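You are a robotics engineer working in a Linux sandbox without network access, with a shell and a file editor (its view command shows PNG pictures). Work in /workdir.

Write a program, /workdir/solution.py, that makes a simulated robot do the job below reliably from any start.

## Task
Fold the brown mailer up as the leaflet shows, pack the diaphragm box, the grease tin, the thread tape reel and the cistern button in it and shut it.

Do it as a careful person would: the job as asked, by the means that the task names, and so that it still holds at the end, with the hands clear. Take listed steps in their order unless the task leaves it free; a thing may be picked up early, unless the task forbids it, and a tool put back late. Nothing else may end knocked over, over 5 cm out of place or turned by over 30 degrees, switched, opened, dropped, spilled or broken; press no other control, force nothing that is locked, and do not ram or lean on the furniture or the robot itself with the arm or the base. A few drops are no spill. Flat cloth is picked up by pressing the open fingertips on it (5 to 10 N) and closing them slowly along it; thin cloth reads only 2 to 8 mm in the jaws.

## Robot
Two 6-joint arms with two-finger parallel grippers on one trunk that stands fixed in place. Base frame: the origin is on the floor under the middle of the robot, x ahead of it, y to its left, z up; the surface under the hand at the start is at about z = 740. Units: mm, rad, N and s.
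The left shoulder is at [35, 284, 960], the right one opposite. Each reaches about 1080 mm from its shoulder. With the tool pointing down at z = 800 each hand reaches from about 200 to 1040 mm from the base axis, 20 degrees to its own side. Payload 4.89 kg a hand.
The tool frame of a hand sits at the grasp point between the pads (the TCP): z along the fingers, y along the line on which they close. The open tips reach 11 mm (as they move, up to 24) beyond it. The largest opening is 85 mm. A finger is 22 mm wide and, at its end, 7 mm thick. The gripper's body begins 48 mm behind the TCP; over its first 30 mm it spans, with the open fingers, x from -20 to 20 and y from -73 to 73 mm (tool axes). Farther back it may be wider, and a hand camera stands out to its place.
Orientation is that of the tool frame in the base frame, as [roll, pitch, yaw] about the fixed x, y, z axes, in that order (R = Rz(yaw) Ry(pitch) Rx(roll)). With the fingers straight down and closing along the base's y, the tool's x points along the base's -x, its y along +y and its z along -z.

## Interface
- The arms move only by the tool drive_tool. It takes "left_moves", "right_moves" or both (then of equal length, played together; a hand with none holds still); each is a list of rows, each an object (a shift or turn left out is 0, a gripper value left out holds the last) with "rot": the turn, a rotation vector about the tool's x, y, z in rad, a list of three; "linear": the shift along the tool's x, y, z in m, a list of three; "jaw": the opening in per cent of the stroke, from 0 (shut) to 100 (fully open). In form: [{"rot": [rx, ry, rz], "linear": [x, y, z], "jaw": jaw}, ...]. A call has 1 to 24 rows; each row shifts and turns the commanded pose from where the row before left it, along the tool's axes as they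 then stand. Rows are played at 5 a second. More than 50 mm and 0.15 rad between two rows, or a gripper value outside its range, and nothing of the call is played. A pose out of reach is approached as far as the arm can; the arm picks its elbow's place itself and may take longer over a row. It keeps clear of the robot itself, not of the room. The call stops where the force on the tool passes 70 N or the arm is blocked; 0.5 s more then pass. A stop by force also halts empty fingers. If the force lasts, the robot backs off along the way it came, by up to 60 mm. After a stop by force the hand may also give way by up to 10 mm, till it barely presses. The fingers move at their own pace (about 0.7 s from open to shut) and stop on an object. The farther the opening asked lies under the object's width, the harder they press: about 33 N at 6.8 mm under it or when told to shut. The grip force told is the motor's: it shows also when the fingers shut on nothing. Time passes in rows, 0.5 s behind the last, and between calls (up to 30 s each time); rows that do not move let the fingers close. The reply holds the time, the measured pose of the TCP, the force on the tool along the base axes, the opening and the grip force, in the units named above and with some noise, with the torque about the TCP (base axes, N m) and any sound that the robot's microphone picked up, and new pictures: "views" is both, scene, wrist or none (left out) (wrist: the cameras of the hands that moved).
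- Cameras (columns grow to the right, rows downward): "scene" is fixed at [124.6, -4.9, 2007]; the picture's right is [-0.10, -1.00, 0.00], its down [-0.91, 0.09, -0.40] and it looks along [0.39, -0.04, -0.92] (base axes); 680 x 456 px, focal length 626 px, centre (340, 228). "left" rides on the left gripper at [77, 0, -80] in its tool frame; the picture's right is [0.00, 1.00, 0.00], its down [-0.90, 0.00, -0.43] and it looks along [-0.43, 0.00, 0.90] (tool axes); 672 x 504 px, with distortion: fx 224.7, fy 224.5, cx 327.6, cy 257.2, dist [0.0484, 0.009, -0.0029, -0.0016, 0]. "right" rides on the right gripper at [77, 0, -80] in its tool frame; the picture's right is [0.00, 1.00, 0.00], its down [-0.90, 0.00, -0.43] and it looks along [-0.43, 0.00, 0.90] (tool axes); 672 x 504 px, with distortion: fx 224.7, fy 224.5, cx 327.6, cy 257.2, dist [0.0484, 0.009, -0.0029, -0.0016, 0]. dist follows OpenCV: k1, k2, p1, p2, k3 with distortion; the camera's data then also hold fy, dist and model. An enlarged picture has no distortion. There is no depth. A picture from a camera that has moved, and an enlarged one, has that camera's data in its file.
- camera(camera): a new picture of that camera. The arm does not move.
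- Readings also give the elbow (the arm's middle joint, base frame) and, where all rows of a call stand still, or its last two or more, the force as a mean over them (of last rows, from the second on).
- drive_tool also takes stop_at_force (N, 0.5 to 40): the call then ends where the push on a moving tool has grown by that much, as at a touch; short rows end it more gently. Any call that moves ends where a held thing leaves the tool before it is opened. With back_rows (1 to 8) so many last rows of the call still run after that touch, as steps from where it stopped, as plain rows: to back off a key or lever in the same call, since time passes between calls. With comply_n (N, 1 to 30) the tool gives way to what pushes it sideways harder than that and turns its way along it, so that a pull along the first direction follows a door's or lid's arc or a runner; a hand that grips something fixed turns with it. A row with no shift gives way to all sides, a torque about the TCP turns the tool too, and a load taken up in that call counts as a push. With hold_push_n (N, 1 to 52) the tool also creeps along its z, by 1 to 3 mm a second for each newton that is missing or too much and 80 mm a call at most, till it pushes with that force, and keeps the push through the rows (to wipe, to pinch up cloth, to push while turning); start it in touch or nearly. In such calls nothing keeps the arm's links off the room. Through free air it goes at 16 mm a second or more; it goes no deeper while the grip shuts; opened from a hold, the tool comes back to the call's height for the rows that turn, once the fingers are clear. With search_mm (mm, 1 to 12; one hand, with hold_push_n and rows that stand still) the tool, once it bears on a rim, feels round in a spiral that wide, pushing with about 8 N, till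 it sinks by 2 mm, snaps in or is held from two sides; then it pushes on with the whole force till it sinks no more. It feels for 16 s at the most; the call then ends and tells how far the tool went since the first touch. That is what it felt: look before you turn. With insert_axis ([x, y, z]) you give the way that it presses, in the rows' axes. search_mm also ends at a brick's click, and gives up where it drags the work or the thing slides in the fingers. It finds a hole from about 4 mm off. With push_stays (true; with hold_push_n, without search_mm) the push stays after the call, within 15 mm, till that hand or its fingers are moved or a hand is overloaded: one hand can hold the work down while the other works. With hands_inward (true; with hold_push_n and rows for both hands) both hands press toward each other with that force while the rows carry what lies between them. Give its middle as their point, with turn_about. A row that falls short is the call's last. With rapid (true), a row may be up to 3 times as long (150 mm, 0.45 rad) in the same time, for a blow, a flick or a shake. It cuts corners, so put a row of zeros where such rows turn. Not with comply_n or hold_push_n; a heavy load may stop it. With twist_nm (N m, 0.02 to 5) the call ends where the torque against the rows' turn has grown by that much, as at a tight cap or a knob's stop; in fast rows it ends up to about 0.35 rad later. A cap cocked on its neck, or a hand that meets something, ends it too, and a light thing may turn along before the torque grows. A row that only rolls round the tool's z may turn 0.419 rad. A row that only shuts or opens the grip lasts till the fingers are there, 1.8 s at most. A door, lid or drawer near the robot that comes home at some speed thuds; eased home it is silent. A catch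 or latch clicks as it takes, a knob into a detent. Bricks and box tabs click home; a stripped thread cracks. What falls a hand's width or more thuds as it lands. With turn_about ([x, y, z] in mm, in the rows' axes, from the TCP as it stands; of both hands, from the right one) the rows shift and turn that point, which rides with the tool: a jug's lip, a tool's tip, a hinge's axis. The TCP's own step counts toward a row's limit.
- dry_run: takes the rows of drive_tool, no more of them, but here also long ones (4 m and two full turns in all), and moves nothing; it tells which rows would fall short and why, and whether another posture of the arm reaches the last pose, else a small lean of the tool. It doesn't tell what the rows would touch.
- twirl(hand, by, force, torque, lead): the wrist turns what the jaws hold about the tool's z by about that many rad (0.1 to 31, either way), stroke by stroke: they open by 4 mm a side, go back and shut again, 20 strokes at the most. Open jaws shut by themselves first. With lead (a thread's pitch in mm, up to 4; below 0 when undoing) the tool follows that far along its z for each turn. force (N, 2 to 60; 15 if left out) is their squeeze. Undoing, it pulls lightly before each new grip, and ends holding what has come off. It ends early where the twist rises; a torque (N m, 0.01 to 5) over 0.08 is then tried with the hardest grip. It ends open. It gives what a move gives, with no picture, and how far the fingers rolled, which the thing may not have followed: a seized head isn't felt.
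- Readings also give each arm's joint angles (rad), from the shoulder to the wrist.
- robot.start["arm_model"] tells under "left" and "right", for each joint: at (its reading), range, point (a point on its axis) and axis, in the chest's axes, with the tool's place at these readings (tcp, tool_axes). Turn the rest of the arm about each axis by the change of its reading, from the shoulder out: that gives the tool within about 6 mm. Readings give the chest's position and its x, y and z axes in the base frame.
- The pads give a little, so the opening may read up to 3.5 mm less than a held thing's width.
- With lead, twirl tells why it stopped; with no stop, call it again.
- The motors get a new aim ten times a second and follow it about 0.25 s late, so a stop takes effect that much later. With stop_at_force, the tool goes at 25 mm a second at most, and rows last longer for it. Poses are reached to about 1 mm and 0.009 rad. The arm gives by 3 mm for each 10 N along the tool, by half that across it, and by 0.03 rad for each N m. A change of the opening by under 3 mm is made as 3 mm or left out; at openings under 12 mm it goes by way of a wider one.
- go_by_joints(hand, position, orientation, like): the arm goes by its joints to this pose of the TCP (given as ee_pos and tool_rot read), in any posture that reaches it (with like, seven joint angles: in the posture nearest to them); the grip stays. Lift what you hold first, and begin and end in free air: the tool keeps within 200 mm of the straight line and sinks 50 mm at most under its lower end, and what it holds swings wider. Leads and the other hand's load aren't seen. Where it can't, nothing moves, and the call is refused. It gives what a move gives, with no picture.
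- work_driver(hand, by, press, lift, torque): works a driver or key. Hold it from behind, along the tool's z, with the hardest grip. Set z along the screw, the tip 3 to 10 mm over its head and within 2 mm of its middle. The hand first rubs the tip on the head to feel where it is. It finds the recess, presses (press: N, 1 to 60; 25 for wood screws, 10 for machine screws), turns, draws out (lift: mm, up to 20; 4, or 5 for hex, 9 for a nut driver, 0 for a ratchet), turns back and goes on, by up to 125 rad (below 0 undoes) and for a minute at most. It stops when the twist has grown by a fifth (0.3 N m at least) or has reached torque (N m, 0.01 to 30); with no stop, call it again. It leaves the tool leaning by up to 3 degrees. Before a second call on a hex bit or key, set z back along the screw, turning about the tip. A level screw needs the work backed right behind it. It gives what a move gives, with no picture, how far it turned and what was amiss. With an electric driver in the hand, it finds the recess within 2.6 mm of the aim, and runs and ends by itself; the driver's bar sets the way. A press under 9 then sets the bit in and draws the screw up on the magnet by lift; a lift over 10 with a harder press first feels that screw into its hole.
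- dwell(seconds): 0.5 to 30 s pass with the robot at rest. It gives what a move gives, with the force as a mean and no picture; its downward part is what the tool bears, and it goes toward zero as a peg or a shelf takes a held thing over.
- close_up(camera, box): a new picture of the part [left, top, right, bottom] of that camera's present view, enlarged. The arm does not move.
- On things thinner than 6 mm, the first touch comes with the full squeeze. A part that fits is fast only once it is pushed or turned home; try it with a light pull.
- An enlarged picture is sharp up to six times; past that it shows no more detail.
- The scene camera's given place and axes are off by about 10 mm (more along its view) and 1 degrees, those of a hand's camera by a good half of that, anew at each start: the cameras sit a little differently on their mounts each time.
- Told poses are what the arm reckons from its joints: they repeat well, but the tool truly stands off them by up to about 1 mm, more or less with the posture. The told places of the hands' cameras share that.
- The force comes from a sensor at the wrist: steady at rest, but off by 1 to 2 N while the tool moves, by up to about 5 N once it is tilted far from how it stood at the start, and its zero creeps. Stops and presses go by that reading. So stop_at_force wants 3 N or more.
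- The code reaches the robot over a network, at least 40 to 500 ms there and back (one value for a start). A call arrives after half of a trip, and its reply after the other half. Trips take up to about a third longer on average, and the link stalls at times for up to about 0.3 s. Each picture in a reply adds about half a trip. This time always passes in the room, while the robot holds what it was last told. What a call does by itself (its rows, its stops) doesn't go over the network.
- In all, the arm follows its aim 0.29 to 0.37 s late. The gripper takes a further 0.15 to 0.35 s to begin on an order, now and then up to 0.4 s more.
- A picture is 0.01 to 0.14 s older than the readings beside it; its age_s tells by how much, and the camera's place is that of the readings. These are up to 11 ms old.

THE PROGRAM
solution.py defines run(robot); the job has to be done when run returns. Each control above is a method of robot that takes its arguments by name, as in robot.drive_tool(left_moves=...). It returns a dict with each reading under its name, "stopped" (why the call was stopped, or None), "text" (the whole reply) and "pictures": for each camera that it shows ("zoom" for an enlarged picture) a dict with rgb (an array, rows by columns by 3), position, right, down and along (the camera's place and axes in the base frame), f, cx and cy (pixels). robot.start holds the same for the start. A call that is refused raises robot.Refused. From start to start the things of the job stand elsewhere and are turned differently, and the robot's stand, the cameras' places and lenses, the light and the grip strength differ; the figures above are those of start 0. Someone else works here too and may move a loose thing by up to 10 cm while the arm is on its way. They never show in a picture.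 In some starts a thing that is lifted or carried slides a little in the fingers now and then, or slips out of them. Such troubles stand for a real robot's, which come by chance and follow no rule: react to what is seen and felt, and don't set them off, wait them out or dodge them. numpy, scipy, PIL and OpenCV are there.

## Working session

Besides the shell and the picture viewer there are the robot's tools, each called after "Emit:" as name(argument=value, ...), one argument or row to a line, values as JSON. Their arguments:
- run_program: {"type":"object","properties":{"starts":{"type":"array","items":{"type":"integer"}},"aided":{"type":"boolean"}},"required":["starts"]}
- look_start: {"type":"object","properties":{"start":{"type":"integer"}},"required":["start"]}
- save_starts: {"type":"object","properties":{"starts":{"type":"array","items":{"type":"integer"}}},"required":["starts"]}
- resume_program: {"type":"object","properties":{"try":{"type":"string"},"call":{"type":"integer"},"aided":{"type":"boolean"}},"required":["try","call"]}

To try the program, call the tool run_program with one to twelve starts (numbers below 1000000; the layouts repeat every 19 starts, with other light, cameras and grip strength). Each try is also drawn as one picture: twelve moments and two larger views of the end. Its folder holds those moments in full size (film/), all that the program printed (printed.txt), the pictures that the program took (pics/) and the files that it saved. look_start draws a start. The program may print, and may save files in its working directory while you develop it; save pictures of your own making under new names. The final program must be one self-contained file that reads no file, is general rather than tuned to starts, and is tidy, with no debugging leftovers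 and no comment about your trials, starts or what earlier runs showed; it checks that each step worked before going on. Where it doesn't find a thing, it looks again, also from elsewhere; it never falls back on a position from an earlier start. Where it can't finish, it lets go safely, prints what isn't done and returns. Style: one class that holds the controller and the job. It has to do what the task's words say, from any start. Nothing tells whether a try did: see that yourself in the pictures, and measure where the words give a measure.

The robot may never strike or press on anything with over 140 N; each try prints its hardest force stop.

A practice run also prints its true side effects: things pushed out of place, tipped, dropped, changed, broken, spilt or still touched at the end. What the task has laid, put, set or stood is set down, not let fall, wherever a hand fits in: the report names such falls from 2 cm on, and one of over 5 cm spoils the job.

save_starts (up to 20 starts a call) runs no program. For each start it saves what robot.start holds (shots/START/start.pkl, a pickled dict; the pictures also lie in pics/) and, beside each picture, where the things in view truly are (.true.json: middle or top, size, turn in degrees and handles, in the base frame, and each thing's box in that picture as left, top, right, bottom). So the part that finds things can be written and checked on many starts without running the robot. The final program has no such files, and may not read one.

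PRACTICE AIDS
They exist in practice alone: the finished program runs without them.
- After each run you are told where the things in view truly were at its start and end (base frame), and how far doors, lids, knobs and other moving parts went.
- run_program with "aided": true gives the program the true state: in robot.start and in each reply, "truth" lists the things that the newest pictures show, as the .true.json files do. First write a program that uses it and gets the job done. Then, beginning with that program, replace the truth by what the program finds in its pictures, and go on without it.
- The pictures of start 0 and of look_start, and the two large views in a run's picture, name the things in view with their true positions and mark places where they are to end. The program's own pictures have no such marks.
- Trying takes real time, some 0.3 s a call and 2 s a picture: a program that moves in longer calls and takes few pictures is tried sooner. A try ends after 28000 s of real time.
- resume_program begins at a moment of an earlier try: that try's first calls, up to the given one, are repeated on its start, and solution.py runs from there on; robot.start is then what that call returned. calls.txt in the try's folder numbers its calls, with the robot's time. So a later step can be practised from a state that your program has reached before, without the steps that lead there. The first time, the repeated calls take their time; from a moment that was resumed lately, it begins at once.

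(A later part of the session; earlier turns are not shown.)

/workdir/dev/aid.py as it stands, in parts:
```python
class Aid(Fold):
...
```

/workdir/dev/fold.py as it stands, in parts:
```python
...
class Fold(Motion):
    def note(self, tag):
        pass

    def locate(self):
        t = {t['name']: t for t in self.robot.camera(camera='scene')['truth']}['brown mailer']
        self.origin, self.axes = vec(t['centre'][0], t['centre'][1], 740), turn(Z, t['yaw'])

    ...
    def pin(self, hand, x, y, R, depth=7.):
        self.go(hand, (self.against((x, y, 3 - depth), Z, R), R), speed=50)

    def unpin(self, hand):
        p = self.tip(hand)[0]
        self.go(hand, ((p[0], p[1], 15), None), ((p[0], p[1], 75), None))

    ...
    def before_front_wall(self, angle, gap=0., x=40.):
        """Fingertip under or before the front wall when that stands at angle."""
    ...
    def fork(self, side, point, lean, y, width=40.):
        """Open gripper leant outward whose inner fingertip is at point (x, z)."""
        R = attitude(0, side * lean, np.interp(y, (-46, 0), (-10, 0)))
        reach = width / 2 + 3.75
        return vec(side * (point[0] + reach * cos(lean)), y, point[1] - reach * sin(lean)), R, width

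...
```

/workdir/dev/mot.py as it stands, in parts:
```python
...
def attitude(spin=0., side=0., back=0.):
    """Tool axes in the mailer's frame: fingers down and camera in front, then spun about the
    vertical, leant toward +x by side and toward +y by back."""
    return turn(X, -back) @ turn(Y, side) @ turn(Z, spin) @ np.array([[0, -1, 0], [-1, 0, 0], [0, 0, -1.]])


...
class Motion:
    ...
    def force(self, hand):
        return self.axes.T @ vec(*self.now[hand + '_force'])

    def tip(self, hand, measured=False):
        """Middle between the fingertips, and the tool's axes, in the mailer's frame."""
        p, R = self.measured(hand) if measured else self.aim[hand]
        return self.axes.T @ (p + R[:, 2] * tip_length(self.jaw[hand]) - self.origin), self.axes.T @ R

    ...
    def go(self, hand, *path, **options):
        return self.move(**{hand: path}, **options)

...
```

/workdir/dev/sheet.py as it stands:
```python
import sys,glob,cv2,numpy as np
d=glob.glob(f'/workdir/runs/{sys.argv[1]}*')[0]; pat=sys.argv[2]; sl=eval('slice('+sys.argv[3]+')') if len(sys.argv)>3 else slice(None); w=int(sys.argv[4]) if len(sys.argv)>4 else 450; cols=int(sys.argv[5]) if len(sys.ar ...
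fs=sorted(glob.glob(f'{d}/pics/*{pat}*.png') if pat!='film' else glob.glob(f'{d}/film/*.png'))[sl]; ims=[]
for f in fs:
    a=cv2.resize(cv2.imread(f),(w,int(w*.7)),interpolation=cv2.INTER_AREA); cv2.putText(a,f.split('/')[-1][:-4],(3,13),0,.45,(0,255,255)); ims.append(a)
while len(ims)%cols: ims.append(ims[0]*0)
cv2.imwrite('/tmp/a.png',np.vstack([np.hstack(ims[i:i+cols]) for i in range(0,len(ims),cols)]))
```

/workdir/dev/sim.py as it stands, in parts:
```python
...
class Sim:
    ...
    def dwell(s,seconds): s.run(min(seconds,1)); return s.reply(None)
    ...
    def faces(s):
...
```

```bash
cd /workdir; cat dev/mot.py dev/fold.py dev/aid.py dev/e9.py dev/mk.sh
```

```text
import math
import re
import numpy as np
from scipy.spatial.transform import Rotation as Rot

HANDS = ('left', 'right')
X, Y, Z = np.eye(3)


def vec(*v):
    return np.array(v, float)


def unit(v):
    v = np.asarray(v, float)
    return v / np.linalg.norm(v)


def turn(axis, deg):
    return Rot.from_rotvec(unit(axis) * math.radians(deg)).as_matrix()


def sin(deg):
    return math.sin(math.radians(deg))


def cos(deg):
    return math.cos(math.radians(deg))


def attitude(spin=0., side=0., back=0.):
    """Tool axes in the mailer's frame: fingers down and camera in front, then spun about the
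    vertical, leant toward +x by side and toward +y by back."""
    return turn(X, -back) @ turn(Y, side) @ turn(Z, spin) @ np.array([[0, -1, 0], [-1, 0, 0], [0, 0, -1.]])


def tip_length(width):
    """How far the fingertips reach beyond the TCP at this opening."""
    return math.sqrt(57.5 ** 2 - (width / 2 - 5.7) ** 2) - 33


class Trouble(Exception):
    pass


class Motion:
    def __init__(self, robot):
        self.robot = robot
        self.now = robot.start
        self.carrying = False
        self.aim = {h: self.measured(h) for h in HANDS}
        self.jaw = {h: min(85., self.now[h + '_grip_width']) for h in HANDS}
        self.origin, self.axes = vec(0, 0, 740), turn(Z, -90)

    def measured(self, hand):
        return vec(*self.now[hand + '_ee_pos']), Rot.from_euler('xyz', self.now[hand + '_tool_rot']).as_matrix()

    def force(self, hand):
        return self.axes.T @ vec(*self.now[hand + '_force'])

    def tip(self, hand, measured=False):
        """Middle between the fingertips, and the tool's axes, in the mailer's frame."""
        p, R = self.measured(hand) if measured else self.aim[hand]
        return self.axes.T @ (p + R[:, 2] * tip_length(self.jaw[hand]) - self.origin), self.axes.T @ R

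    def move(self, left=None, right=None, speed=200., rate=40., **options):
        """Plays paths of (tip, axes[, opening]) in the mailer's frame; two paths run in step."""
        paths = {h: p for h, p in zip(HANDS, (left, right)) if p}
        at = {h: self.tip(h) + (self.jaw[h],) for h in paths}
        steps = {h: [] for h in paths}
        for i in range(max(map(len, paths.values()))):
            goal, count = {}, 1
            for h, path in paths.items():
                point = path[min(i, len(path) - 1)]
                p, R = np.asarray(point[0], float), at[h][1] if point[1] is None else point[1]
                spin = Rot.from_matrix(at[h][1].T @ R).as_rotvec()
                goal[h] = p, R, point[2] if len(point) > 2 else at[h][2], spin
                way = np.linalg.norm(p - at[h][0])
                count = max(count, math.ceil(way * 5 / speed - 1e-6), math.ceil((way + 25 * np.linalg.norm(spin)) / 36),
                            math.ceil(math.degrees(np.linalg.norm(spin)) * 5 / rate - 1e-6))
            for h, (p, R, width, spin) in goal.items():
                p0, R0, width0 = at[h]
                for k in np.arange(1, count + 1) / count:
                    Rk = self.axes @ R0 @ Rot.from_rotvec(spin * k).as_matrix()
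                    reach = tip_length(width0) * (1 - k) + tip_length(width) * k
                    steps[h].append((self.origin + self.axes @ (p0 + (p - p0) * k) - Rk[:, 2] * reach, Rk, width))
                at[h] = p, R, width
        done = 0
        while done < len(steps[h]):
            stopped = self.play({h: s[done:done + 24] for h, s in steps.items()}, options)
            if not stopped:
                done += 24
            elif 'left the tool' in stopped and not self.carrying:
                done += max(0, int(re.search(r'row (\d+)', stopped).group(1)) - 1) if 'row' in stopped else 0
            elif 'stop_at_force' in options:
                return False
            else:
                raise Trouble(stopped)
        return True

    def play(self, steps, options):
        moves = {}
        for h, poses in steps.items():
            (p0, R0), rows = self.aim[h], []
            for p, R, width in poses:
                rows.append({'linear': (R0.T @ (p - p0) / 1000).tolist(), 'rot': Rot.from_matrix(R0.T @ R).as_rotvec().tolist()})
                if width != self.jaw[h]:
                    rows[-1]['jaw'], self.jaw[h] = width / .85, width
                p0, R0 = p, R
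            moves[h + '_moves'], self.aim[h] = rows, (p0, R0)
        self.now = self.robot.drive_tool(**moves, **options)
        extra = [l for l in self.now['text'].split('\n') if l and not l.startswith(('clock', 'left', 'right', 'chest'))]
        if extra and not (self.now['stopped'] and ('stop_at_force' in options or 'left the tool' in self.now['stopped'])):
            print('   TEXT', ' '.join(extra)[:300])
        if self.now['stopped']:
            for h in steps:
                self.aim[h] = self.measured(h)
        return self.now['stopped']

    def go(self, hand, *path, **options):
        return self.move(**{hand: path}, **options)

    def shift(self, hand, *offset, **options):
        return self.go(hand, (self.tip(hand)[0] + offset, None), **options)

    def grip(self, hand, width):
        self.play({hand: [self.aim[hand] + (width,)]}, {})

    @staticmethod
    def against(point, normal, R, width=0.):
        """Tip place at which the outermost corner of the fingertips touches a face at point."""
        return np.asarray(point, float) + normal * (11 * abs(normal @ R[:, 0]) + (7.5 + width / 2) * abs(normal @ R[:, 1]))
from mot import *


MIDDLE = vec(0, 75, 0)


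class Fold(Motion):
    def note(self, tag):
        pass

    def locate(self):
        t = {t['name']: t for t in self.robot.camera(camera='scene')['truth']}['brown mailer']
        self.origin, self.axes = vec(t['centre'][0], t['centre'][1], 740), turn(Z, t['yaw'])

    def cages(self):
        """Pairs of (fingertip place, way out) in notches of the outline that hold the blank between them."""
        neck, corner, tuck = (vec(115, 113.8, 0), vec(24, 6, 0)), (vec(150.3, -65.7, 0), vec(11, -11, 0)), (vec(90.5, 218.6, 0), vec(11, 8, 0))
        flip = lambda notch: tuple(v * (-1, 1, 1) for v in notch)
        pairs = [(flip(neck), neck), (flip(corner), tuck), (flip(tuck), corner)]
        return pairs + [pair[::-1] for pair in pairs]

    def plan_stroke(self, middle, yaw, goal):
        """The cage and the turn that bring the blank furthest toward its goal."""
        wanted = (-90 - yaw + 180) % 360 - 180
        best = None
        for rank, pair in enumerate(self.cages()):
            places = [middle + turn(Z, yaw) @ (notch[0] + notch[1] - MIDDLE) for notch in pair]
            line = places[0] - places[1]
            slant = math.degrees(math.atan2(-line[0], line[1]))
            far = max(np.linalg.norm((p - (60, y, 0))[:2]) for p, y in zip(places, (420, -420)))
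            swing = np.clip(slant + wanted, -52, 52) - slant
            cost = abs(wanted - swing) + 10 * max(0, abs(slant) - 54) + 10 * max(0, far - 905) + 2 * (rank % 3 > 0)
            if best is None or cost < best[0]:
                best = cost, pair, swing
        return best[1], best[2], abs(wanted - best[2]) < .5

    def carry_blank(self, goal):
        for _ in range(6):
            self.locate()
            yaw = math.degrees(math.atan2(self.axes[1, 0], self.axes[0, 0]))
            middle = self.origin + self.axes @ MIDDLE
            print('blank', np.round(middle - goal, 1), round(yaw, 1))
            if abs(yaw + 90) < 1.3 and abs(middle[0] - goal[0]) < 2.1 and abs(middle[1] - goal[1]) < 15:
                return
            pair, swing, last = self.plan_stroke(middle, yaw, goal)
            R = attitude(spin=0 if cos(yaw + swing / 2 + 90) > 0 else 180)
            self.move(*[[(p + out + 90 * Z, R, 0), (p + out + 8 * Z, R)] for p, out in pair], rate=42)
            self.move(*[[(p + out + .7 * Z, R), (p + .7 * Z, R)] for p, out in pair], speed=40)
            way = self.axes.T @ (goal + (0 if last else 25) * X - middle)
            count = max(2, math.ceil(abs(swing) / 5))
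            paths = [[(MIDDLE + way * k + turn(Z, swing * k) @ (p - MIDDLE) + .7 * Z, turn(Z, swing * k) @ R)
                      for k in np.arange(1, count + 1) / count] for p, _ in pair]
            self.move(*paths, speed=110)
            self.move(*[[(path[-1][0] + turn(Z, swing) @ out / 3, None), (path[-1][0] + turn(Z, swing) @ out / 3 + 90 * Z, None)]
                        for path, (_, out) in zip(paths, pair)])
        raise Trouble('the blank could not be brought to the table edge')

    def pin(self, hand, x, y, R, depth=7.):
        self.go(hand, (self.against((x, y, 3 - depth), Z, R), R), speed=50)

    def unpin(self, hand):
        p = self.tip(hand)[0]
        self.go(hand, ((p[0], p[1], 15), None), ((p[0], p[1], 75), None))

    def behind_lid(self, angle, x=None, reach=None, gap=0.):
        """Fingertip behind the back wall or the lid when that stands at angle."""
        R = attitude(-90, np.interp(angle, (50, 100), (55, 20)), np.interp(angle, (25, 80, 95, 140), (0, 36, 36, 0)))
        x = np.interp(angle, (20, 70, 100, 115), (104, 92, 40, 20)) if x is None else x
        reach = np.interp(angle, (70, 100, 120, 140), (112, 100, 95, 37)) if reach is None else reach
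        out = vec(0, sin(angle), -cos(angle))
        point = vec(x, 56.5 + reach * cos(angle), 1.5 + reach * sin(angle)) + (1.5 + gap) * out
        return self.against(point, out, R), R

    def fold_back_wall(self):
        up, rod = attitude(), attitude(-90, 55)
        self.move(left=[((0, -100, 120), up, 60), ((0, -100, 12), up)], right=[((170, 168, 120), rod, 0), ((155, 168, 30), rod)])
        self.go('left', ((0, -100, -7), up), speed=40)
        self.go('right', ((145, 168, 13), rod), ((106, 168, 13), rod), speed=100)
        self.go('left', ((0, -100, 3), up), speed=15)
        leant = attitude(back=-18)
        self.go('left', ((0, -100, 25), up), ((15, -12, 35), leant, 75))
        self.pin('left', 15, -12, leant, 10)
        self.go('right', *[self.behind_lid(a) for a in range(10, 111, 10)], speed=100)
        self.go('right', *[self.behind_lid(a) for a in range(100, 39, -10)], speed=100)
        flank = attitude(-90, -18)
        self.go('left', ((15, -12, 15), leant), ((15, -20, 40), leant), ((-172, -10, 50), flank), ((-172, 0, 15), flank), rate=42)
        self.pin('left', -172, 0, flank, 16)
        self.go('right', *[self.behind_lid(a) for a in range(50, 141, 10)], speed=100)
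        self.go('right', self.behind_lid(140, gap=-8), speed=30)
        self.note('pressed')
        self.go('right', *[self.behind_lid(a, 20, 37 if a > 105 else 60) for a in range(140, 89, -10)], self.behind_lid(80, 70, 90), self.behind_lid(65, 110, 100),
                ((170, 130, 100), attitude(-90, 45, 15)), ((210, 110, 130), attitude(-45, 30)), speed=130)
        self.go('left', ((-172, 0, 30), flank), ((-172, -10, 120), flank, 0))
        self.note('release')

    def before_front_wall(self, angle, gap=0., x=40.):
        """Fingertip under or before the front wall when that stands at angle."""
        lean = np.interp(angle, (60, 110), (30, 0))
        R = attitude(0, 18, -lean)
        along, out = vec(0, -cos(angle), sin(angle)), vec(0, -sin(angle), -cos(angle))
        hinge = vec(x, -56.5, 1.5)
        if angle < 90 - lean:
            face, down = vec(0, cos(lean), sin(lean)), vec(0, sin(lean), -cos(lean))
            return hinge + 48 * along + 1.5 * out + 14 * down - (11 + gap) * face, R
        return self.against(hinge + np.interp(angle, (100, 160), (34, 38)) * along + (1.5 + gap) * out, out, R), R

    def fold_front_wall(self):
        post = attitude(0, -18, -4)
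        start, R = self.before_front_wall(0, 2)
        self.move(left=[((-90, -15, 120), post, 0), ((-25, 0, 20), post)],
                  right=[((200, -40, 150), attitude(0, 18)), (start + (20, -25, 100), attitude(0, 18, -15))])
        self.pin('left', -25, 0, post, 17)
        self.go('right', (start + (0, -16, 20), R), (start + (0, -10, -10), R), (start + (0, 0, -8), R), speed=120)
        self.go('right', *[self.before_front_wall(a) for a in range(0, 61, 10)], speed=50)
        self.go('right', *[self.before_front_wall(a) for a in range(70, 141, 10)], speed=60)
        self.go('right', self.before_front_wall(140, -8), speed=30)
        self.note('pressed')
        self.go('right', *[self.before_front_wall(a) for a in range(140, 69, -10)], self.before_front_wall(70, 15), speed=80)
        self.unpin('left')
        self.note('release')

    def outside_ear(self, side, end, angle, gap=0.):
        """Fingertip outside an ear (side: +1 right, end: +1 back) when that is turned in by angle."""
        R = attitude(0, side * 40, np.interp(angle, (10, 70), (0, -24)) if end > 0 else 0)
        along, out = vec(side * cos(angle), -end * sin(angle), 0), vec(side * sin(angle), end * cos(angle), 0)
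        return self.against(vec(side * 89.8, end * 56.5, 17) + np.interp(angle, (0, 90), (30, 34)) * along + (1.5 + gap) * out, out, R), R

    def fold_ears(self, side):
        work, other = HANDS[::-side]
        post = attitude(0, -side * 18, -4)
        start, R = self.outside_ear(side, -1, 0, 12)
        self.move(**{other: [((-side * 60, -10, 110), post, 0), ((-side * 25, 5, 20), post)], work: [(start + (side * 30, -10, 90), R, 0), (start, R)]})
        self.pin(other, -side * 25, 5, post, 10)
        self.go(work, *[self.outside_ear(side, -1, a) for a in range(0, 161, 16)], speed=60)
        self.note('front ear')
        start, R = self.outside_ear(side, 1, 0, 14)
        self.go(work, *[self.outside_ear(side, -1, a) for a in (130, 110, 90)], ((side * 135, -10, 22), R), ((side * 170, 30, 22), R),
                ((side * 170, start[1], 22), R), (start, R), speed=120)
        self.go(work, *[self.outside_ear(side, 1, a) for a in range(0, 161, 16)], speed=60)
        self.note('back ear')
        self.go(work, *[self.outside_ear(side, 1, a) for a in (130, 110, 90)], ((side * 140, 0, 30), None), ((side * 160, -10, 110), attitude(0, side * 25)), speed=120)
        self.unpin(other)
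        self.note('ears')

    def pull_tray(self, hand, way):
        up = attitude(back=-5)
        self.go(hand, ((0, -15, 90), up, 70), ((0, -25, 7), up))
        self.go(hand, ((0, -46 - way, 7), up), ((0, -35 - way, 7), up), speed=50)
        self.go(hand, ((0, -30 - way, 90), up))
        self.origin = self.origin - way * self.axes[:, 1]

    def fork(self, side, point, lean, y, width=40.):
        """Open gripper leant outward whose inner fingertip is at point (x, z)."""
        R = attitude(0, side * lean, np.interp(y, (-46, 0), (-10, 0)))
        reach = width / 2 + 3.75
        return vec(side * (point[0] + reach * cos(lean)), y, point[1] - reach * sin(lean)), R, width

    def roll_side(self, side):
        work, other = HANDS[::-side]
        post = attitude(0, -side * 24, -4)
        self.move(**{other: [((-side * 60, -10, 110), post, 0), ((-side * 40, 15, 20), post)],
                     work: [self.fork(side, (215, 110), 40, -46), self.fork(side, (215, 20), 58, -48)]})
        self.pin(other, -side * 40, 15, post, 14)
        self.go(work, self.fork(side, (210, -24), 58, -48), self.fork(side, (175, -24), 58, -48), speed=100)
        path = []
        for a in range(0, 91, 10):
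            reach, off = 80, np.interp(a, (0, 30, 90), (16, 6, 3))
            path.append(self.fork(side, (93.3 + reach * cos(a) + off * sin(a), 1.5 + reach * sin(a) - off * cos(a)), 58, np.interp(a, (35, 80), (-46, 0))))
        self.go(work, *path, speed=80)
        self.note('upright')
        self.go(work, self.fork(side, (84, 82), 58, 0), self.fork(side, (70, 78), 50, 0), self.fork(side, (61, 68), 35, 0), self.fork(side, (57, 56), 22, 0), speed=50)
        self.note('level')
        self.go(work, self.fork(side, (56, 44), 10, 0), self.fork(side, (56, 32), 0, 0), self.fork(side, (57, 14), 0, 0), speed=50)
        self.note('down')
        up = attitude()
        for width, x in ((28, 85), (16, 89)):
            self.go(work, ((side * x, 0, 12), up), ((side * x, 0, 11), up, width))
            self.note(width)
        self.go(work, ((side * 90, 0, 10), up))
        self.grip(work, 0)
        self.note('pinched')
        self.grip(work, 30)
        self.move(**{work: [((side * 90, 0, 80), up), ((side * 130, -10, 110), attitude(0, side * 15))], other: [(self.tip(other)[0] + 60 * Z, post), ((-side * 60, -10, 110), post)]})
        self.note('side')
class Aid(Fold):
    edge = 520
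    def truth(self, cam='scene'):
        r = self.robot.camera(camera=cam); tr = r['truth']; tr = tr['things'] if isinstance(tr, dict) else tr
        self.T = {t['name'].replace('brown mailer ', ''): t for t in tr}
        if 'scene' in r['pictures']: self.sc = r['pictures']['scene']
        return self.T
    def locate(self, fresh=True):
        for cam in ('scene', 'left', 'right'):
            if fresh: self.truth(cam)
            fresh = True
            if 'brown mailer' in self.T: break
        t = self.T['brown mailer']
        self.origin, self.axes = vec(t['centre'][0], t['centre'][1], 740), turn(Z, t['yaw'])
    def zoom(self, half=200, p=(0, 20, 40)):
        if not hasattr(self, 'sc'): self.truth()
        c = self.sc; d = self.origin + self.axes @ p - c['position']; z = d @ c['along']
        u = c['cx'] + c['f'] * (d @ c['right']) / z; v = c['cy'] + c['f'] * (d @ c['down']) / z; a = half * c['f'] / z
        r = self.robot.close_up(camera='scene', box=[max(0, int(u - a)), max(0, int(v - a * .67)), min(680, int(u + a)), min(456, int(v + a * .67))])
        tr = r['truth']; tr = tr['things'] if isinstance(tr, dict) else tr
        self.T = {t['name'].replace('brown mailer ', ''): t for t in tr}
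    def note(self, tag, cam=None):
        self.truth(cam) if cam else self.zoom()
        m = self.T.get('brown mailer'); ab = lambda n: ''.join(w[0] for w in n.split()).upper() if ' ' in n else n
        print(f"[{tag}] t={self.now['clock']:.0f}", f"({m['centre'][0] - self.edge:.0f},{m['centre'][1]:.0f},{m['centre'][2]:.0f}) {m['yaw']:.0f} {m['tilt']}" if m else '', '|',
              ' '.join(f"{ab(n)}={t['now']:.0f}" for n, t in sorted(self.T.items()) if abs(t.get('now', 0)) > 1.5), '|',
              *[','.join(f'{v:.0f}' for v in self.force(h)) for h in HANDS])
def run(robot):
    j = Aid(robot)
    try:
        j.locate(); j.fold_back_wall()
        j.locate(False); j.fold_front_wall()
        j.locate(); j.fold_ears(1)
        j.locate(False); j.fold_ears(-1)
        j.locate(False); j.go('left', ((-200, 0, 150), None)); j.pull_tray('right', j.origin[0] - j.edge - 16)
        j.locate(); j.roll_side(1)
    except Trouble as e:
        print('TROUBLE', e); j.note('x')
#!/bin/bash
cd /workdir; cat dev/mot.py dev/fold.py dev/aid.py dev/$1.py | grep -v '^from mot import\|^from fold import' > solution.py; python3 -c "import solution"
```

```bash
cd /workdir; cat dev/e10.py; cat runs/020_start18/printed.txt; cat runs/020_start18/calls.txt | cut -c1-170 | tail -50; ls runs/020_start18 runs/020_start18/pics
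```

```text
def run(robot):
    j = Aid(robot); j.origin = vec(369 + 56.5, 0, 740)
    j.move(left=[((-350, 100, 250), attitude(), 0)], right=[((150, 60, 200), attitude(), 0)])
    def dry(p, R):
        p0, R0 = j.aim['right']; R = j.axes @ R; p = j.origin + j.axes @ p - R[:, 2] * 24.2
        t = robot.dry_run(right_moves=[{'linear': (R0.T @ (p - p0) / 1000).tolist(), 'rot': Rot.from_matrix(R0.T @ R).as_rotvec().tolist()}])['text']
        if 'every row' in t: return '.'
        seen.add(t[:150]); return 'B' if 'body' in t else 'J' if 'joint' in t else 'X'
    seen = set()
    for y in (0, 100):
        j.origin = vec(369 + 56.5, y, 740); print('y', y)
        for spin in (0,):
            print('front', [''.join(dry(vec(45, -104, -15), attitude(spin, s, -b)) for b in (15, 25, 35, 45)) for s in (-15, 0, 20, 35, 50)])
        print('flap', [''.join(dry(vec(180, -80, -15), attitude(sp, s, b)) for s in (35, 45, 55, 65)) for sp in (0, -90) for b in (0, 15)])
        print('fork', ''.join(dry(vec(85, -40, 50), attitude(0, s, 0)) for s in (40, 50, 60, 70)), 'ear', ''.join(dry(vec(125, -68, 12), attitude(0, s, 0)) for s in (20, 40)),
              ''.join(dry(vec(68, 30, 12), attitude(0, 40, -b)) for b in (15, 25, 35)))
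    print(list(seen)[:4])
[pressed] t=40 (55,43,741) -90 0 | BW=139 LBE=-5 RBE=-5 RLW=14 | 2,-3,34 0,4,10
[release] t=49 (55,43,742) -90 0 | RLW=14 | 0,-0,1 1,-1,-0
[pressed] t=64 (58,43,741) -89 0 | BW=70 FW=139 LFE=-8 RFE=-8 | -1,-1,32 1,-8,6
[release] t=68 (57,43,741) -89 0 | BW=70 FW=72 | 0,-0,0 1,-1,0
[front ear] t=75 (57,43,741) -89 0 | BW=70 FW=66 RFE=150 | -0,-3,17 1,-1,0
[back ear] t=82 (57,43,741) -89 0 | BW=68 FW=66 RBE=143 RFE=76 RLW=14 | -0,-3,17 2,-2,1
[ears] t=86 (57,44,741) -89 0 | BW=68 FW=66 RFE=76 RLW=14 | 1,0,0 1,-1,0
[front ear] t=93 (64,33,741) -91 0 | BW=67 FW=64 LFE=152 RBE=72 RFE=76 | -0,0,0 2,-4,18
[back ear] t=100 (65,29,741) -94 0 | BW=71 FW=64 LBE=5 LFE=77 RBE=72 RFE=76 | 0,-1,0 6,-3,17
[ears] t=105 (64,29,741) -94 0 | BW=71 FW=64 LFE=77 RBE=72 RFE=76 RLW=14 | -0,-1,0 0,-0,-0
[upright] t=122 (18,33,741) -93 0 | BW=66 FW=64 LBE=5 LFE=77 RBE=86 RFE=86 RIW=4 ROW=84 RWT=6 | -1,-5,27 2,-1,2
[level] t=124 (18,33,741) -93 0 | BW=65 FW=64 LBE=5 LFE=77 RBE=117 RFE=116 RIW=24 ROW=99 RWT=42 | -1,-5,27 -0,-1,7
[down] t=126 (18,32,741) -93 0 | BW=64 FW=62 LBE=5 LFE=77 RBE=88 RFE=94 RIW=79 ROW=86 RWT=23 | 1,-4,27 -1,2,6
[28] t=133 (18,32,741) -93 0 | BW=64 FW=62 LBE=5 LFE=77 RBE=87 RFE=87 RIW=85 ROW=85 RWT=21 | 1,-3,27 1,1,10
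[16] t=139 (18,32,741) -93 0 | BW=64 FW=62 LBE=5 LFE=77 RBE=86 RFE=86 RIW=87 ROW=84 RWT=19 | 2,-3,27 -7,2,7
[pinched] t=146 (18,31,741) -93 0 | BW=64 FW=63 LBE=5 LFE=77 RBE=86 RFE=86 RIW=88 ROW=84 RWT=18 | 3,-3,27 -8,1,9
[side] t=154 (20,45,741) -93 0 | FW=63 LFE=77 RBE=73 RFE=76 RIW=51 RLW=14 ROW=53 RWT=20 | 0,-1,0 0,-1,0
32 64.1 s close_up
33 66.7 s drive_tool
34 68.0 s drive_tool
35 68.1 s close_up
36 68.2 s camera
37 70.6 s drive_tool
38 72.0 s drive_tool
39 75.1 s drive_tool
40 75.2 s close_up
41 78.8 s drive_tool
42 82.2 s drive_tool
43 82.2 s close_up
44 85.0 s drive_tool
45 86.4 s drive_tool
46 86.4 s close_up
47 88.8 s drive_tool
48 90.2 s drive_tool
49 93.3 s drive_tool
50 93.4 s close_up
51 97.1 s drive_tool
52 100.5 s drive_tool
53 100.5 s close_up
54 103.3 s drive_tool
55 104.7 s drive_tool
56 104.8 s close_up
57 106.0 s drive_tool
58 107.9 s drive_tool
59 110.5 s drive_tool
60 111.8 s drive_tool
61 111.9 s camera
62 114.7 s drive_tool
63 116.1 s drive_tool
64 117.8 s drive_tool
65 122.0 s drive_tool
66 122.1 s close_up
67 124.5 s drive_tool
68 124.5 s close_up
69 126.5 s drive_tool
70 126.6 s close_up
71 132.6 s drive_tool
72 132.7 s close_up
73 138.7 s drive_tool
74 138.7 s close_up
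75 139.7 s drive_tool
76 145.5 s drive_tool
77 145.6 s close_up
78 152.2 s drive_tool
79 153.5 s drive_tool
80 154.5 s drive_tool
81 154.6 s close_up
runs/020_start18:
calls.txt
film
film.png
pics
printed.txt
solution.py

runs/020_start18/pics:
009_scene.json
009_scene.png
010_scene.json
010_scene.png
029_zoom.json
029_zoom.png
034_zoom.json
034_zoom.png
043_zoom.json
043_zoom.png
047_zoom.json
047_zoom.png
048_scene.json
048_scene.png
053_zoom.json
053_zoom.png
057_zoom.json
057_zoom.png
060_zoom.json
060_zoom.png
065_zoom.json
065_zoom.png
069_zoom.json
069_zoom.png
073_zoom.json
073_zoom.png
079_scene.json
079_scene.png
085_zoom.json
085_zoom.png
088_zoom.json
088_zoom.png
090_zoom.json
090_zoom.png
093_zoom.json
093_zoom.png
095_zoom.json
095_zoom.png
099_zoom.json
099_zoom.png
104_zoom.json
104_zoom.png
```

View /workdir/start0/pics/000_scene.png

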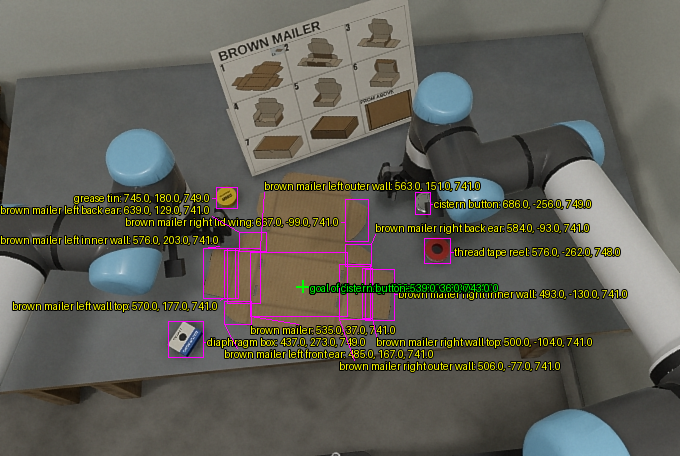

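```bash
cd /workdir; python3 dev/sheet.py 020 zoom "-7,None" 600 3; ls runs/020_start18/film
```

```text
00_8s.png
01_8s.png
02_28s.png
03_40s.png
04_55s.png
05_67s.png
06_82s.png
07_97s.png
08_110s.png
09_118s.png
10_140s.png
11_155s.png
```

View /tmp/a.png

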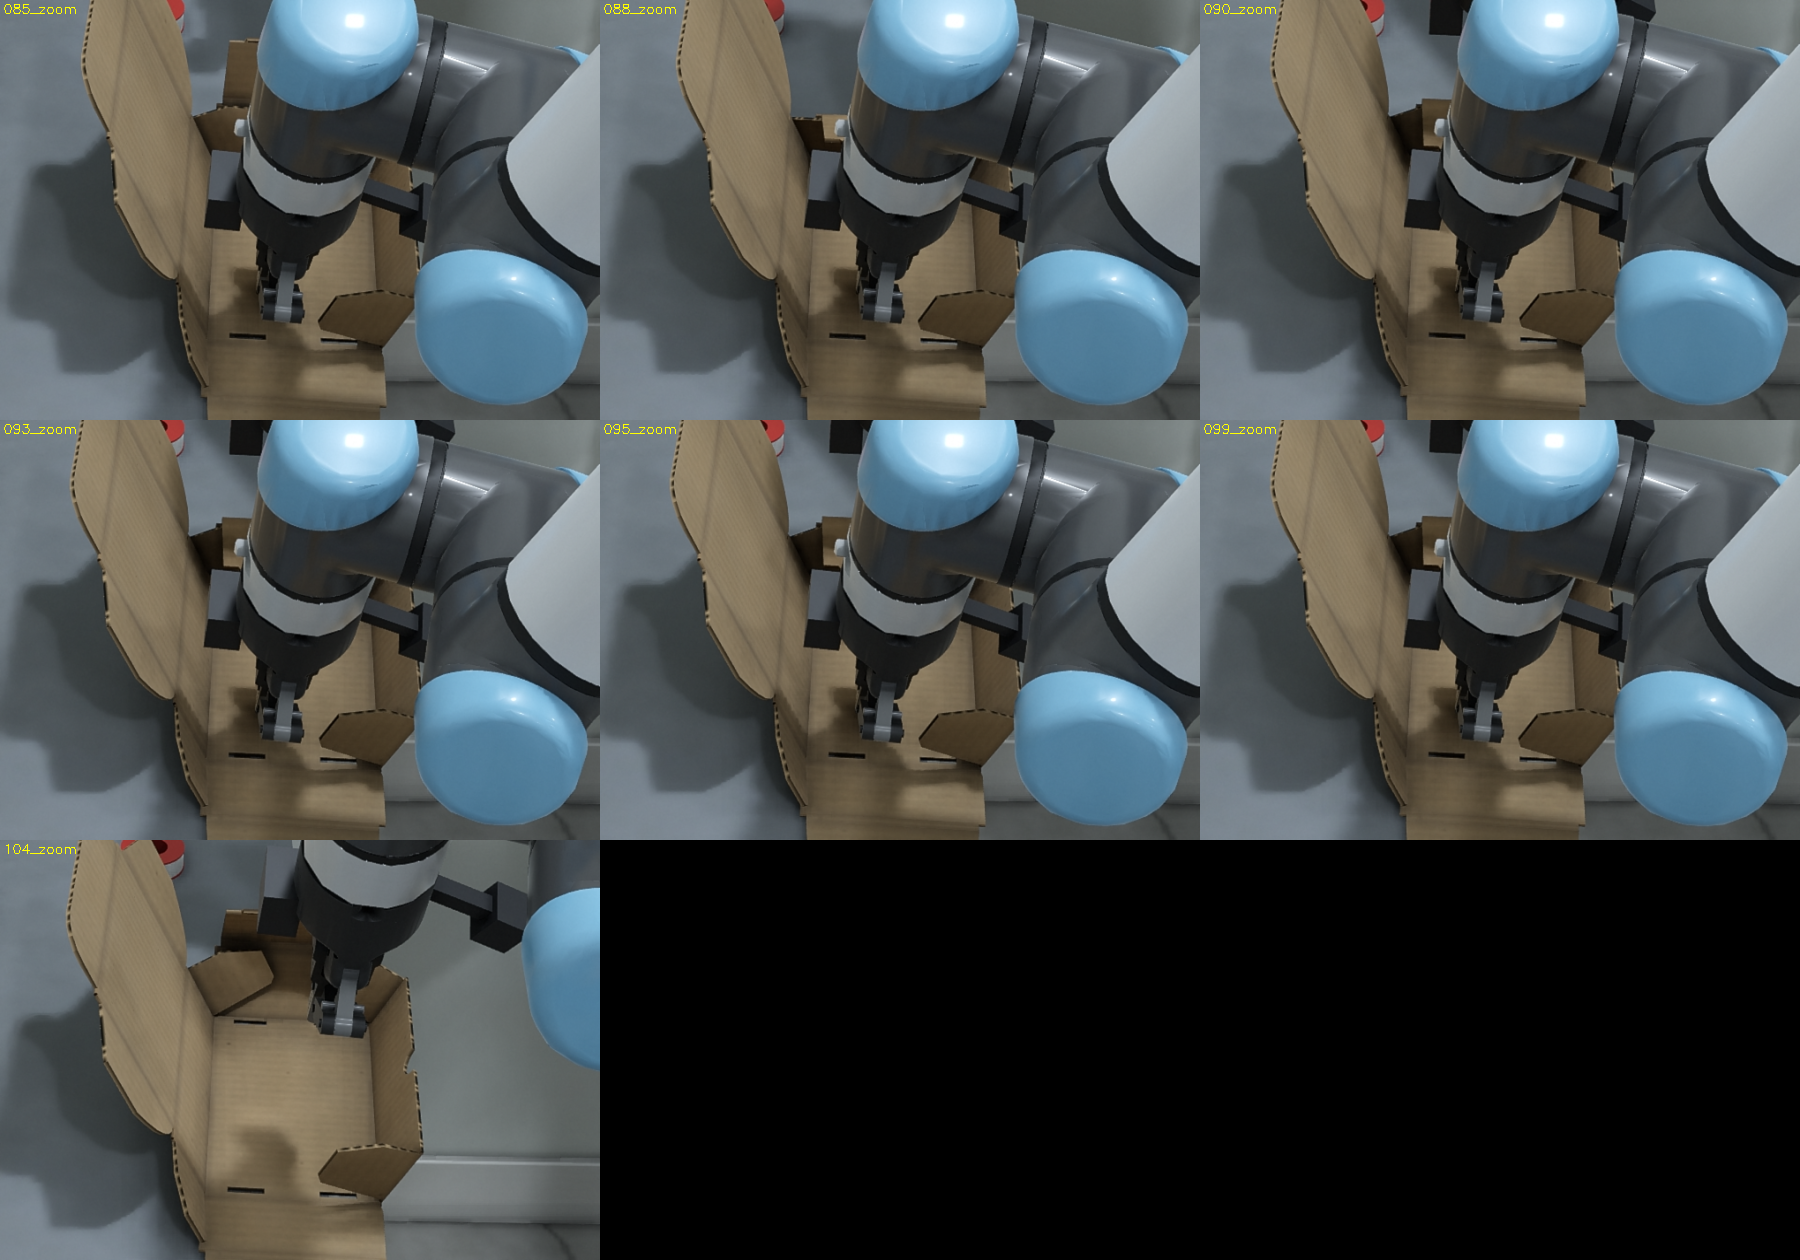

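View /workdir/runs/020_start18/film/10_140s.png

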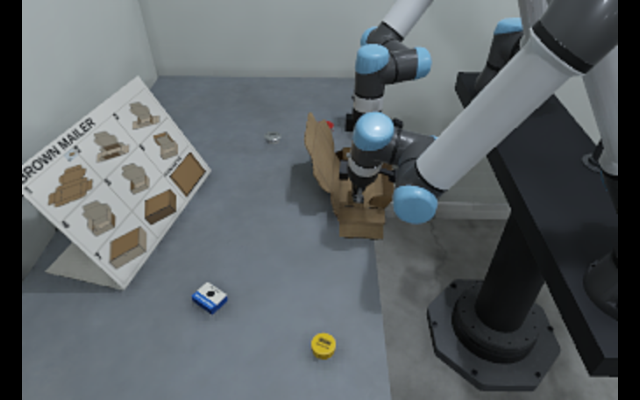

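```bash
cd /workdir; cat > dev/e11.py <<'E'
def run(robot):
    j = Aid(robot)
    j.locate()
    def show(tag):
        p, R = j.tip('right', True)
        print(tag, 't', round(j.now['clock'], 1), 'tip', np.round(p, 1), 'aim', np.round(j.tip('right')[0], 1), 'w', j.now['right_grip_width'], 'F', np.round(j.force('right'), 1), 'T', j.now['right_torque'])
    show('start')
    side = 1
    for pt, lean in (((56, 44), 10), ((56, 32), 0), ((57, 14), 0)):
        j.go('right', j.fork(side, pt, lean, 0), speed=50); show(pt); j.note('x', 'right')
    print(j.now['text'])
    j.go('right', ((85, 0, 12), attitude()), ((85, 0, 11), attitude(), 28)); show(28); print(j.now['text'])
    j.note('x', 'right'); j.note('x', 'left')
E
dev/mk.sh e11
```

```text
(no output)
```

Emit:
resume_program(
  try="020_start18",
  call=68,
  aided=true,
)

```text
start 18: the program ran to its end; ended at 137 s after 10 calls; force stops 0; side effects: kit box is still touched; kit box right side is still touched; kit box right inner is still touched; picture: runs/021_start18/film.png
truly, at the start (base frame, mm): brown mailer middle [656.0, 37.0, 741.0], turned -76.0 degrees; diaphragm box middle [865.0, 408.0, 749.0], turned -35.0 degrees; brown mailer inside top [660.0, 38.0, 743.0], turned -76.0 degrees; grease tin middle [636.0, 511.0, 749.0], turned -24.0 degrees; thread tape reel middle [636.0, -249.0, 748.0], turned 114.0 degrees; cistern button middle [795.0, -183.0, 749.0], turned -34.0 degrees; brown mailer right inner wall middle [696.0, -130.0, 741.0], turned to 0.0 degrees (shut 90.0, open 0.0); brown mailer right wall top middle [690.0, -104.0, 741.0], turned to 0.0 degrees (shut 90.0, open 0.0); brown mailer right outer wall middle [684.0, -77.0, 741.0], turned to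 -0.0 degrees (shut 90.0, open 0.0); brown mailer right front ear middle [606.0, -93.0, 741.0], turned to -0.0 degrees (shut 90.0, open 0.0); brown mailer right back ear middle [760.0, -56.0, 741.0], turned to 0.0 degrees (shut 90.0, open 0.0); brown mailer left inner wall middle [615.0, 204.0, 741.0], turned to 0.0 degrees (shut 90.0, open 0.0); brown mailer front wall middle [578.0, 18.0, 741.0], turned to 0.0 degrees (shut 90.0, open 0.0); brown mailer left wall top middle [621.0, 177.0, 741.0], turned to 0.0 degrees (shut 90.0, open 0.0); brown mailer right lid wing middle [836.0, -21.0, 741.0], turned to 0.0 degrees (shut 90.0, open 0.0); brown mailer back wall middle [734.0, 56.0, 741.0], turned to -0.0 degrees (shut 90.0, open 0.0)
truly, at the end (base frame, mm): brown mailer middle [538.0, 32.0, 741.0], turned -93.0 degrees; diaphragm box middle [865.0, 408.0, 749.0], turned -35.0 degrees; brown mailer inside top [542.0, 32.0, 743.0], turned -93.0 degrees; grease tin middle [636.0, 511.0, 749.0], turned -24.0 degrees; thread tape reel middle [636.0, -249.0, 748.0], turned 114.0 degrees; cistern button middle [795.0, -183.0, 749.0], turned -34.0 degrees; brown mailer right outer wall middle [533.0, -62.0, 766.0], turned to 87.0 degrees (shut 90.0, open 0.0); brown mailer right inner wall middle [534.0, -39.0, 791.0], turned to 87.8 degrees (shut 90.0, open 0.0); brown mailer right wall top middle [533.0, -63.0, 793.0], turned to 18.2 degrees (shut 90.0, open 0.0); brown mailer right back ear middle [578.0, -61.0, 773.0], turned to 88.0 degrees (shut 90.0, open 0.0); brown mailer right front ear middle [488.0, -55.0, 773.0], turned to 89.6 degrees (shut 90.0, open 0.0); brown mailer left outer wall middle [545.0, 149.0, 742.0], turned to 0.3 degrees (shut 90.0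, open 0.0); brown mailer left front ear middle [498.0, 130.0, 773.0], turned to 77.3 degrees (shut 90.0, open 0.0); brown mailer back wall middle [606.0, 28.0, 763.0], turned to 63.3 degrees (shut 90.0, open 0.0); brown mailer left back ear middle [609.0, 143.0, 763.0], turned to 4.6 degrees (shut 90.0, open 0.0); brown mailer front wall middle [471.0, 36.0, 762.0], turned to 62.1 degrees (shut 90.0, open 0.0)
truly, parts that move: brown mailer right inner wall turns from 90 (shut) to 0 (open) degrees: 0 at the start, 0 to 87.8 on the way, 87.8 at the end; brown mailer right wall top turns from 90 (shut) to 0 (open) degrees: 0 at the start, 0 to 42.4 on the way, 18.2 at the end; brown mailer right outer wall turns from 90 (shut) to 0 (open) degrees: -0 at the start, -0 to 100.9 on the way, 87 at the end; brown mailer right front ear turns from 90 (shut) to 0 (open) degrees: -0 at the start, -7.6 to 150.3 on the way, 89.6 at the end; brown mailer right back ear turns from 90 (shut) to 0 (open) degrees: 0 at the start, -4.7 to 143.1 on the way, 88 at the end; brown mailer left inner wall turns from 90 (shut) to 0 (open) degrees: 0 at the start, 0 to 0.5 on the way, 0.5 at the end; brown mailer front wall turns from 90 (shut) to 0 (open) degrees: 0 at the start, -2.9 to 138.8 on the way, 62.1 at the end; brown mailer left wall top turns from 90 (shut) to 0 (open) degrees: 0 at the start, -0.5 to 0 on the way, -0 at the end
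T [0.21, -0.08, -0.02]
(56, 44) t 126.0 tip [77.8 -1.4 45.1] aim [79.4  0.  39.9] w 42.0 F [-1.7 -6.3 17.3] T [0.52, 0.02, 0.04]
[x] t=126 (18,33,741) -93 0 | BW=65 FW=64 LBE=5 LFE=77 RBE=116 RFE=116 RIW=64 ROW=101 RWT=28 | -0,-4,26 -2,-6,17
(56, 32) t 128.2 tip [79.9  0.3 32.9] aim [79.8  0.  32. ] w 45.1 F [-0.5 -0.7  6.9] T [0.0, -0.02, 0.02]
[x] t=128 (18,32,741) -93 0 | BW=63 FW=62 LBE=5 LFE=77 RBE=90 RFE=96 RIW=74 ROW=88 RWT=27 | 1,-4,27 -0,-1,7
(57, 14) t 130.3 tip [81.5  0.9 15.1] aim [80.8 -0.  14. ] w 45.5 F [0.5 1.6 7.1] T [-0.01, 0.02, 0.05]
[x] t=130 (18,32,741) -93 0 | BW=63 FW=62 LBE=5 LFE=77 RBE=92 RFE=99 RIW=73 ROW=89 RWT=27 | 1,-4,27 1,2,7
clock: 130.3
left_ee_pos: [554.1, 81.9, 765.2]
left_tool_rot: [-2.707, 0.069, 3.086]
left_force: [-3.7, -1.0, 26.8]
left_torque: [-0.09, 0.21, 0.04]
left_grip_width: 0.0
left_grasp_force: 27.0
left_joint angles: [0.201, 0.585, 0.0, 2.056, 2.777, 1.15, 0.159]
left_elbow: [289.1, 366.0, 1314.0]
right_ee_pos: [534.5, -48.2, 777.8]
right_tool_rot: [-3.133, 0.008, 3.089]
right_force: [1.6, -0.6, 7.1]
right_torque: [-0.01, 0.02, 0.05]
right_grip_width: 45.5
right_grasp_force: 4.9
right_joint angles: [0.445, 0.578, 0.0, 1.852, 2.433, 1.583, 0.497]
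right_elbow: [266.0, -313.9, 1315.9]
right joints allow a turn about the tool's z of: [2.443, -3.491]
chest position: [-0.4, -0.2, 959.9]
chest axes: [[1.0, 0.0, 0.0006], [0.0, 1.0, 0.0001], [-0.0006, -0.0001, 1.0]]
28 t 136.4 tip [84.8  0.6 13.2] aim [85. -0. 11.] w 42.9 F [0.4 0.3 9.3] T [-0.03, -0.05, 0.03]
clock: 136.4
left_ee_pos: [554.2, 81.9, 765.2]
left_tool_rot: [-2.707, 0.069, 3.086]
left_force: [-3.3, -0.8, 26.5]
left_torque: [-0.11, 0.21, 0.04]
left_grip_width: 0.0
left_grasp_force: 27.1
left_joint angles: [0.201, 0.586, 0.0, 2.056, 2.777, 1.15, 0.159]
left_elbow: [289.1, 366.0, 1314.0]
right_ee_pos: [534.0, -51.5, 777.1]
right_tool_rot: [-3.133, 0.008, 3.091]
right_force: [0.3, -0.4, 9.3]
right_torque: [-0.03, -0.05, 0.03]
right_grip_width: 42.9
right_grasp_force: 10.9
right_joint angles: [0.44, 0.576, 0.0, 1.859, 2.436, 1.583, 0.49]
right_elbow: [265.9, -315.1, 1317.0]
right joints allow a turn about the tool's z of: [2.443, -3.491]
chest position: [-0.5, -0.2, 959.9]
chest axes: [[1.0, 0.0, 0.0007], [0.0, 1.0, 0.0001], [-0.0007, -0.0001, 1.0]]
[x] t=136 (18,32,741) -93 0 | BW=63 FW=62 LBE=5 LFE=77 RBE=88 RFE=90 RIW=88 ROW=87 RWT=18 | 1,-3,26 0,0,9
[x] t=136 (18,32,741) -93 0 | BW=63 FW=62 LBE=5 LFE=77 RBE=88 RFE=90 RIW=88 ROW=87 RWT=18 | 1,-3,26 0,0,9
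```

```bash
cd /workdir; ls runs/021_start18/pics | grep png; python3 dev/sheet.py 021 "t" "None" 600 3
```

```text
090_zoom.png
091_scene.png
093_right.png
095_right.png
097_right.png
100_right.png
101_left.png
```

View /tmp/a.png

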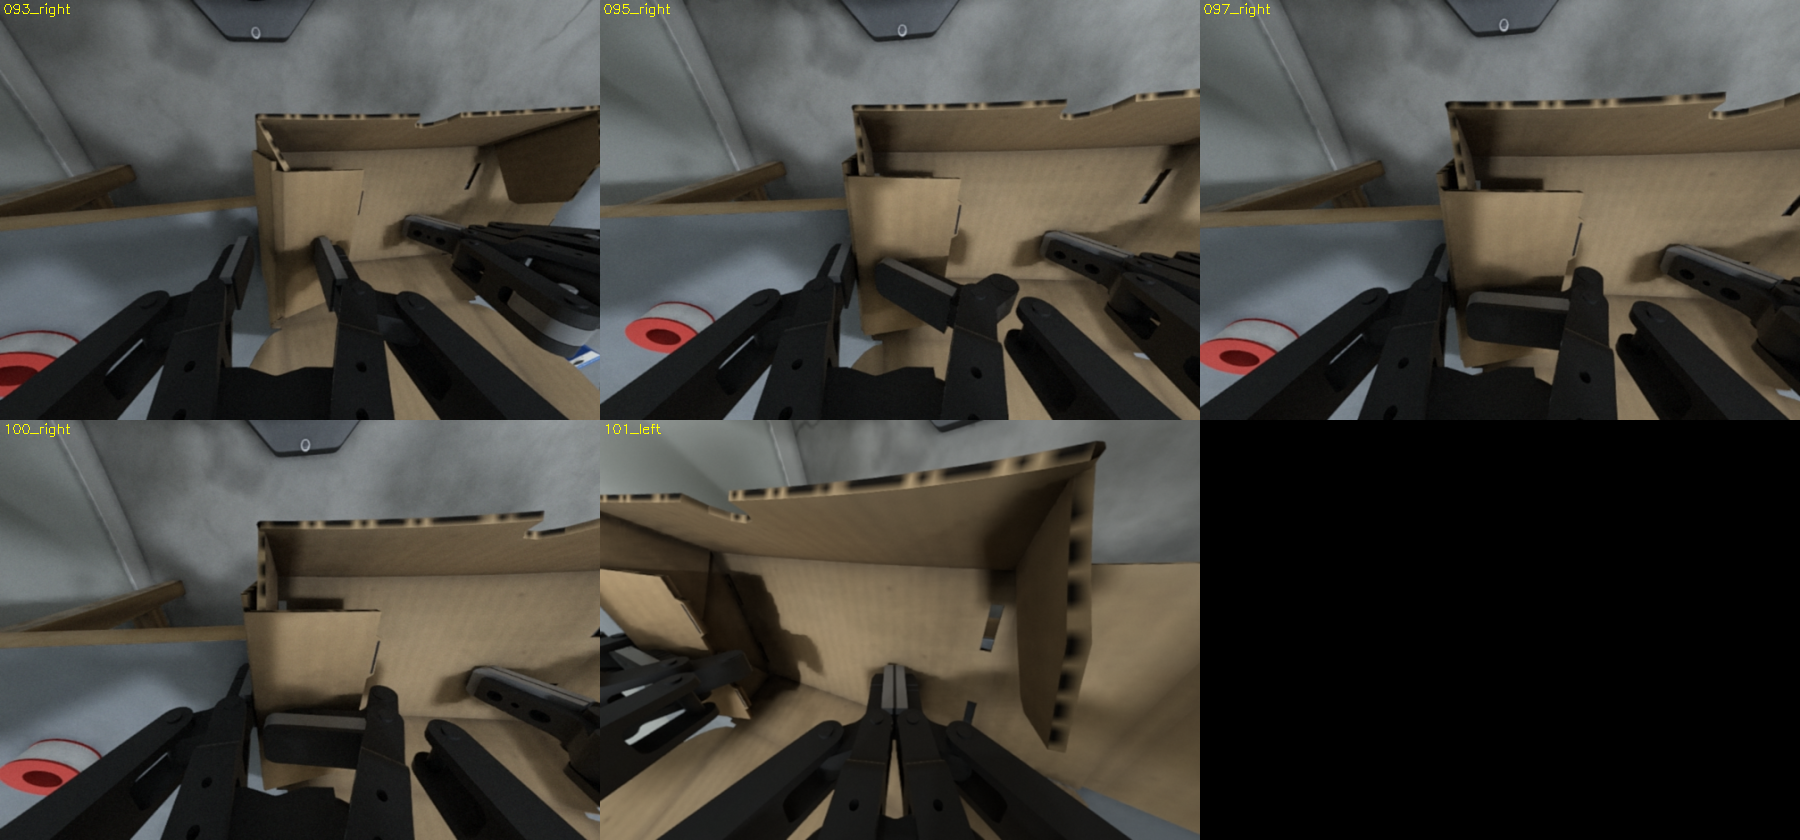

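```bash
cd /workdir
cat > dev/e11.py <<'E'
def run(robot):
    j = Aid(robot)
    j.locate()
    post = attitude(0, -18, -4)
    j.go('left', ((-25, 10, 20), post))
    j.pin('left', -25, 10, post, 17)
    for top, wait in ((140, 10), (140, 25), (156, 0), (172, 0)):
        j.go('right', *[j.before_front_wall(a) for a in list(range(70, top, 10)) + [top]], speed=70)
        j.go('right', j.before_front_wall(top, -8), speed=30)
        if wait: j.now = robot.dwell(seconds=wait)
        j.note((top, wait), 'right')
        j.go('right', *[j.before_front_wall(a) for a in range(top, 69, -10)], j.before_front_wall(70, 12), speed=100)
        j.note('release', 'right')
    j.unpin('left')
E
dev/mk.sh e11
```

```text
(no output)
```

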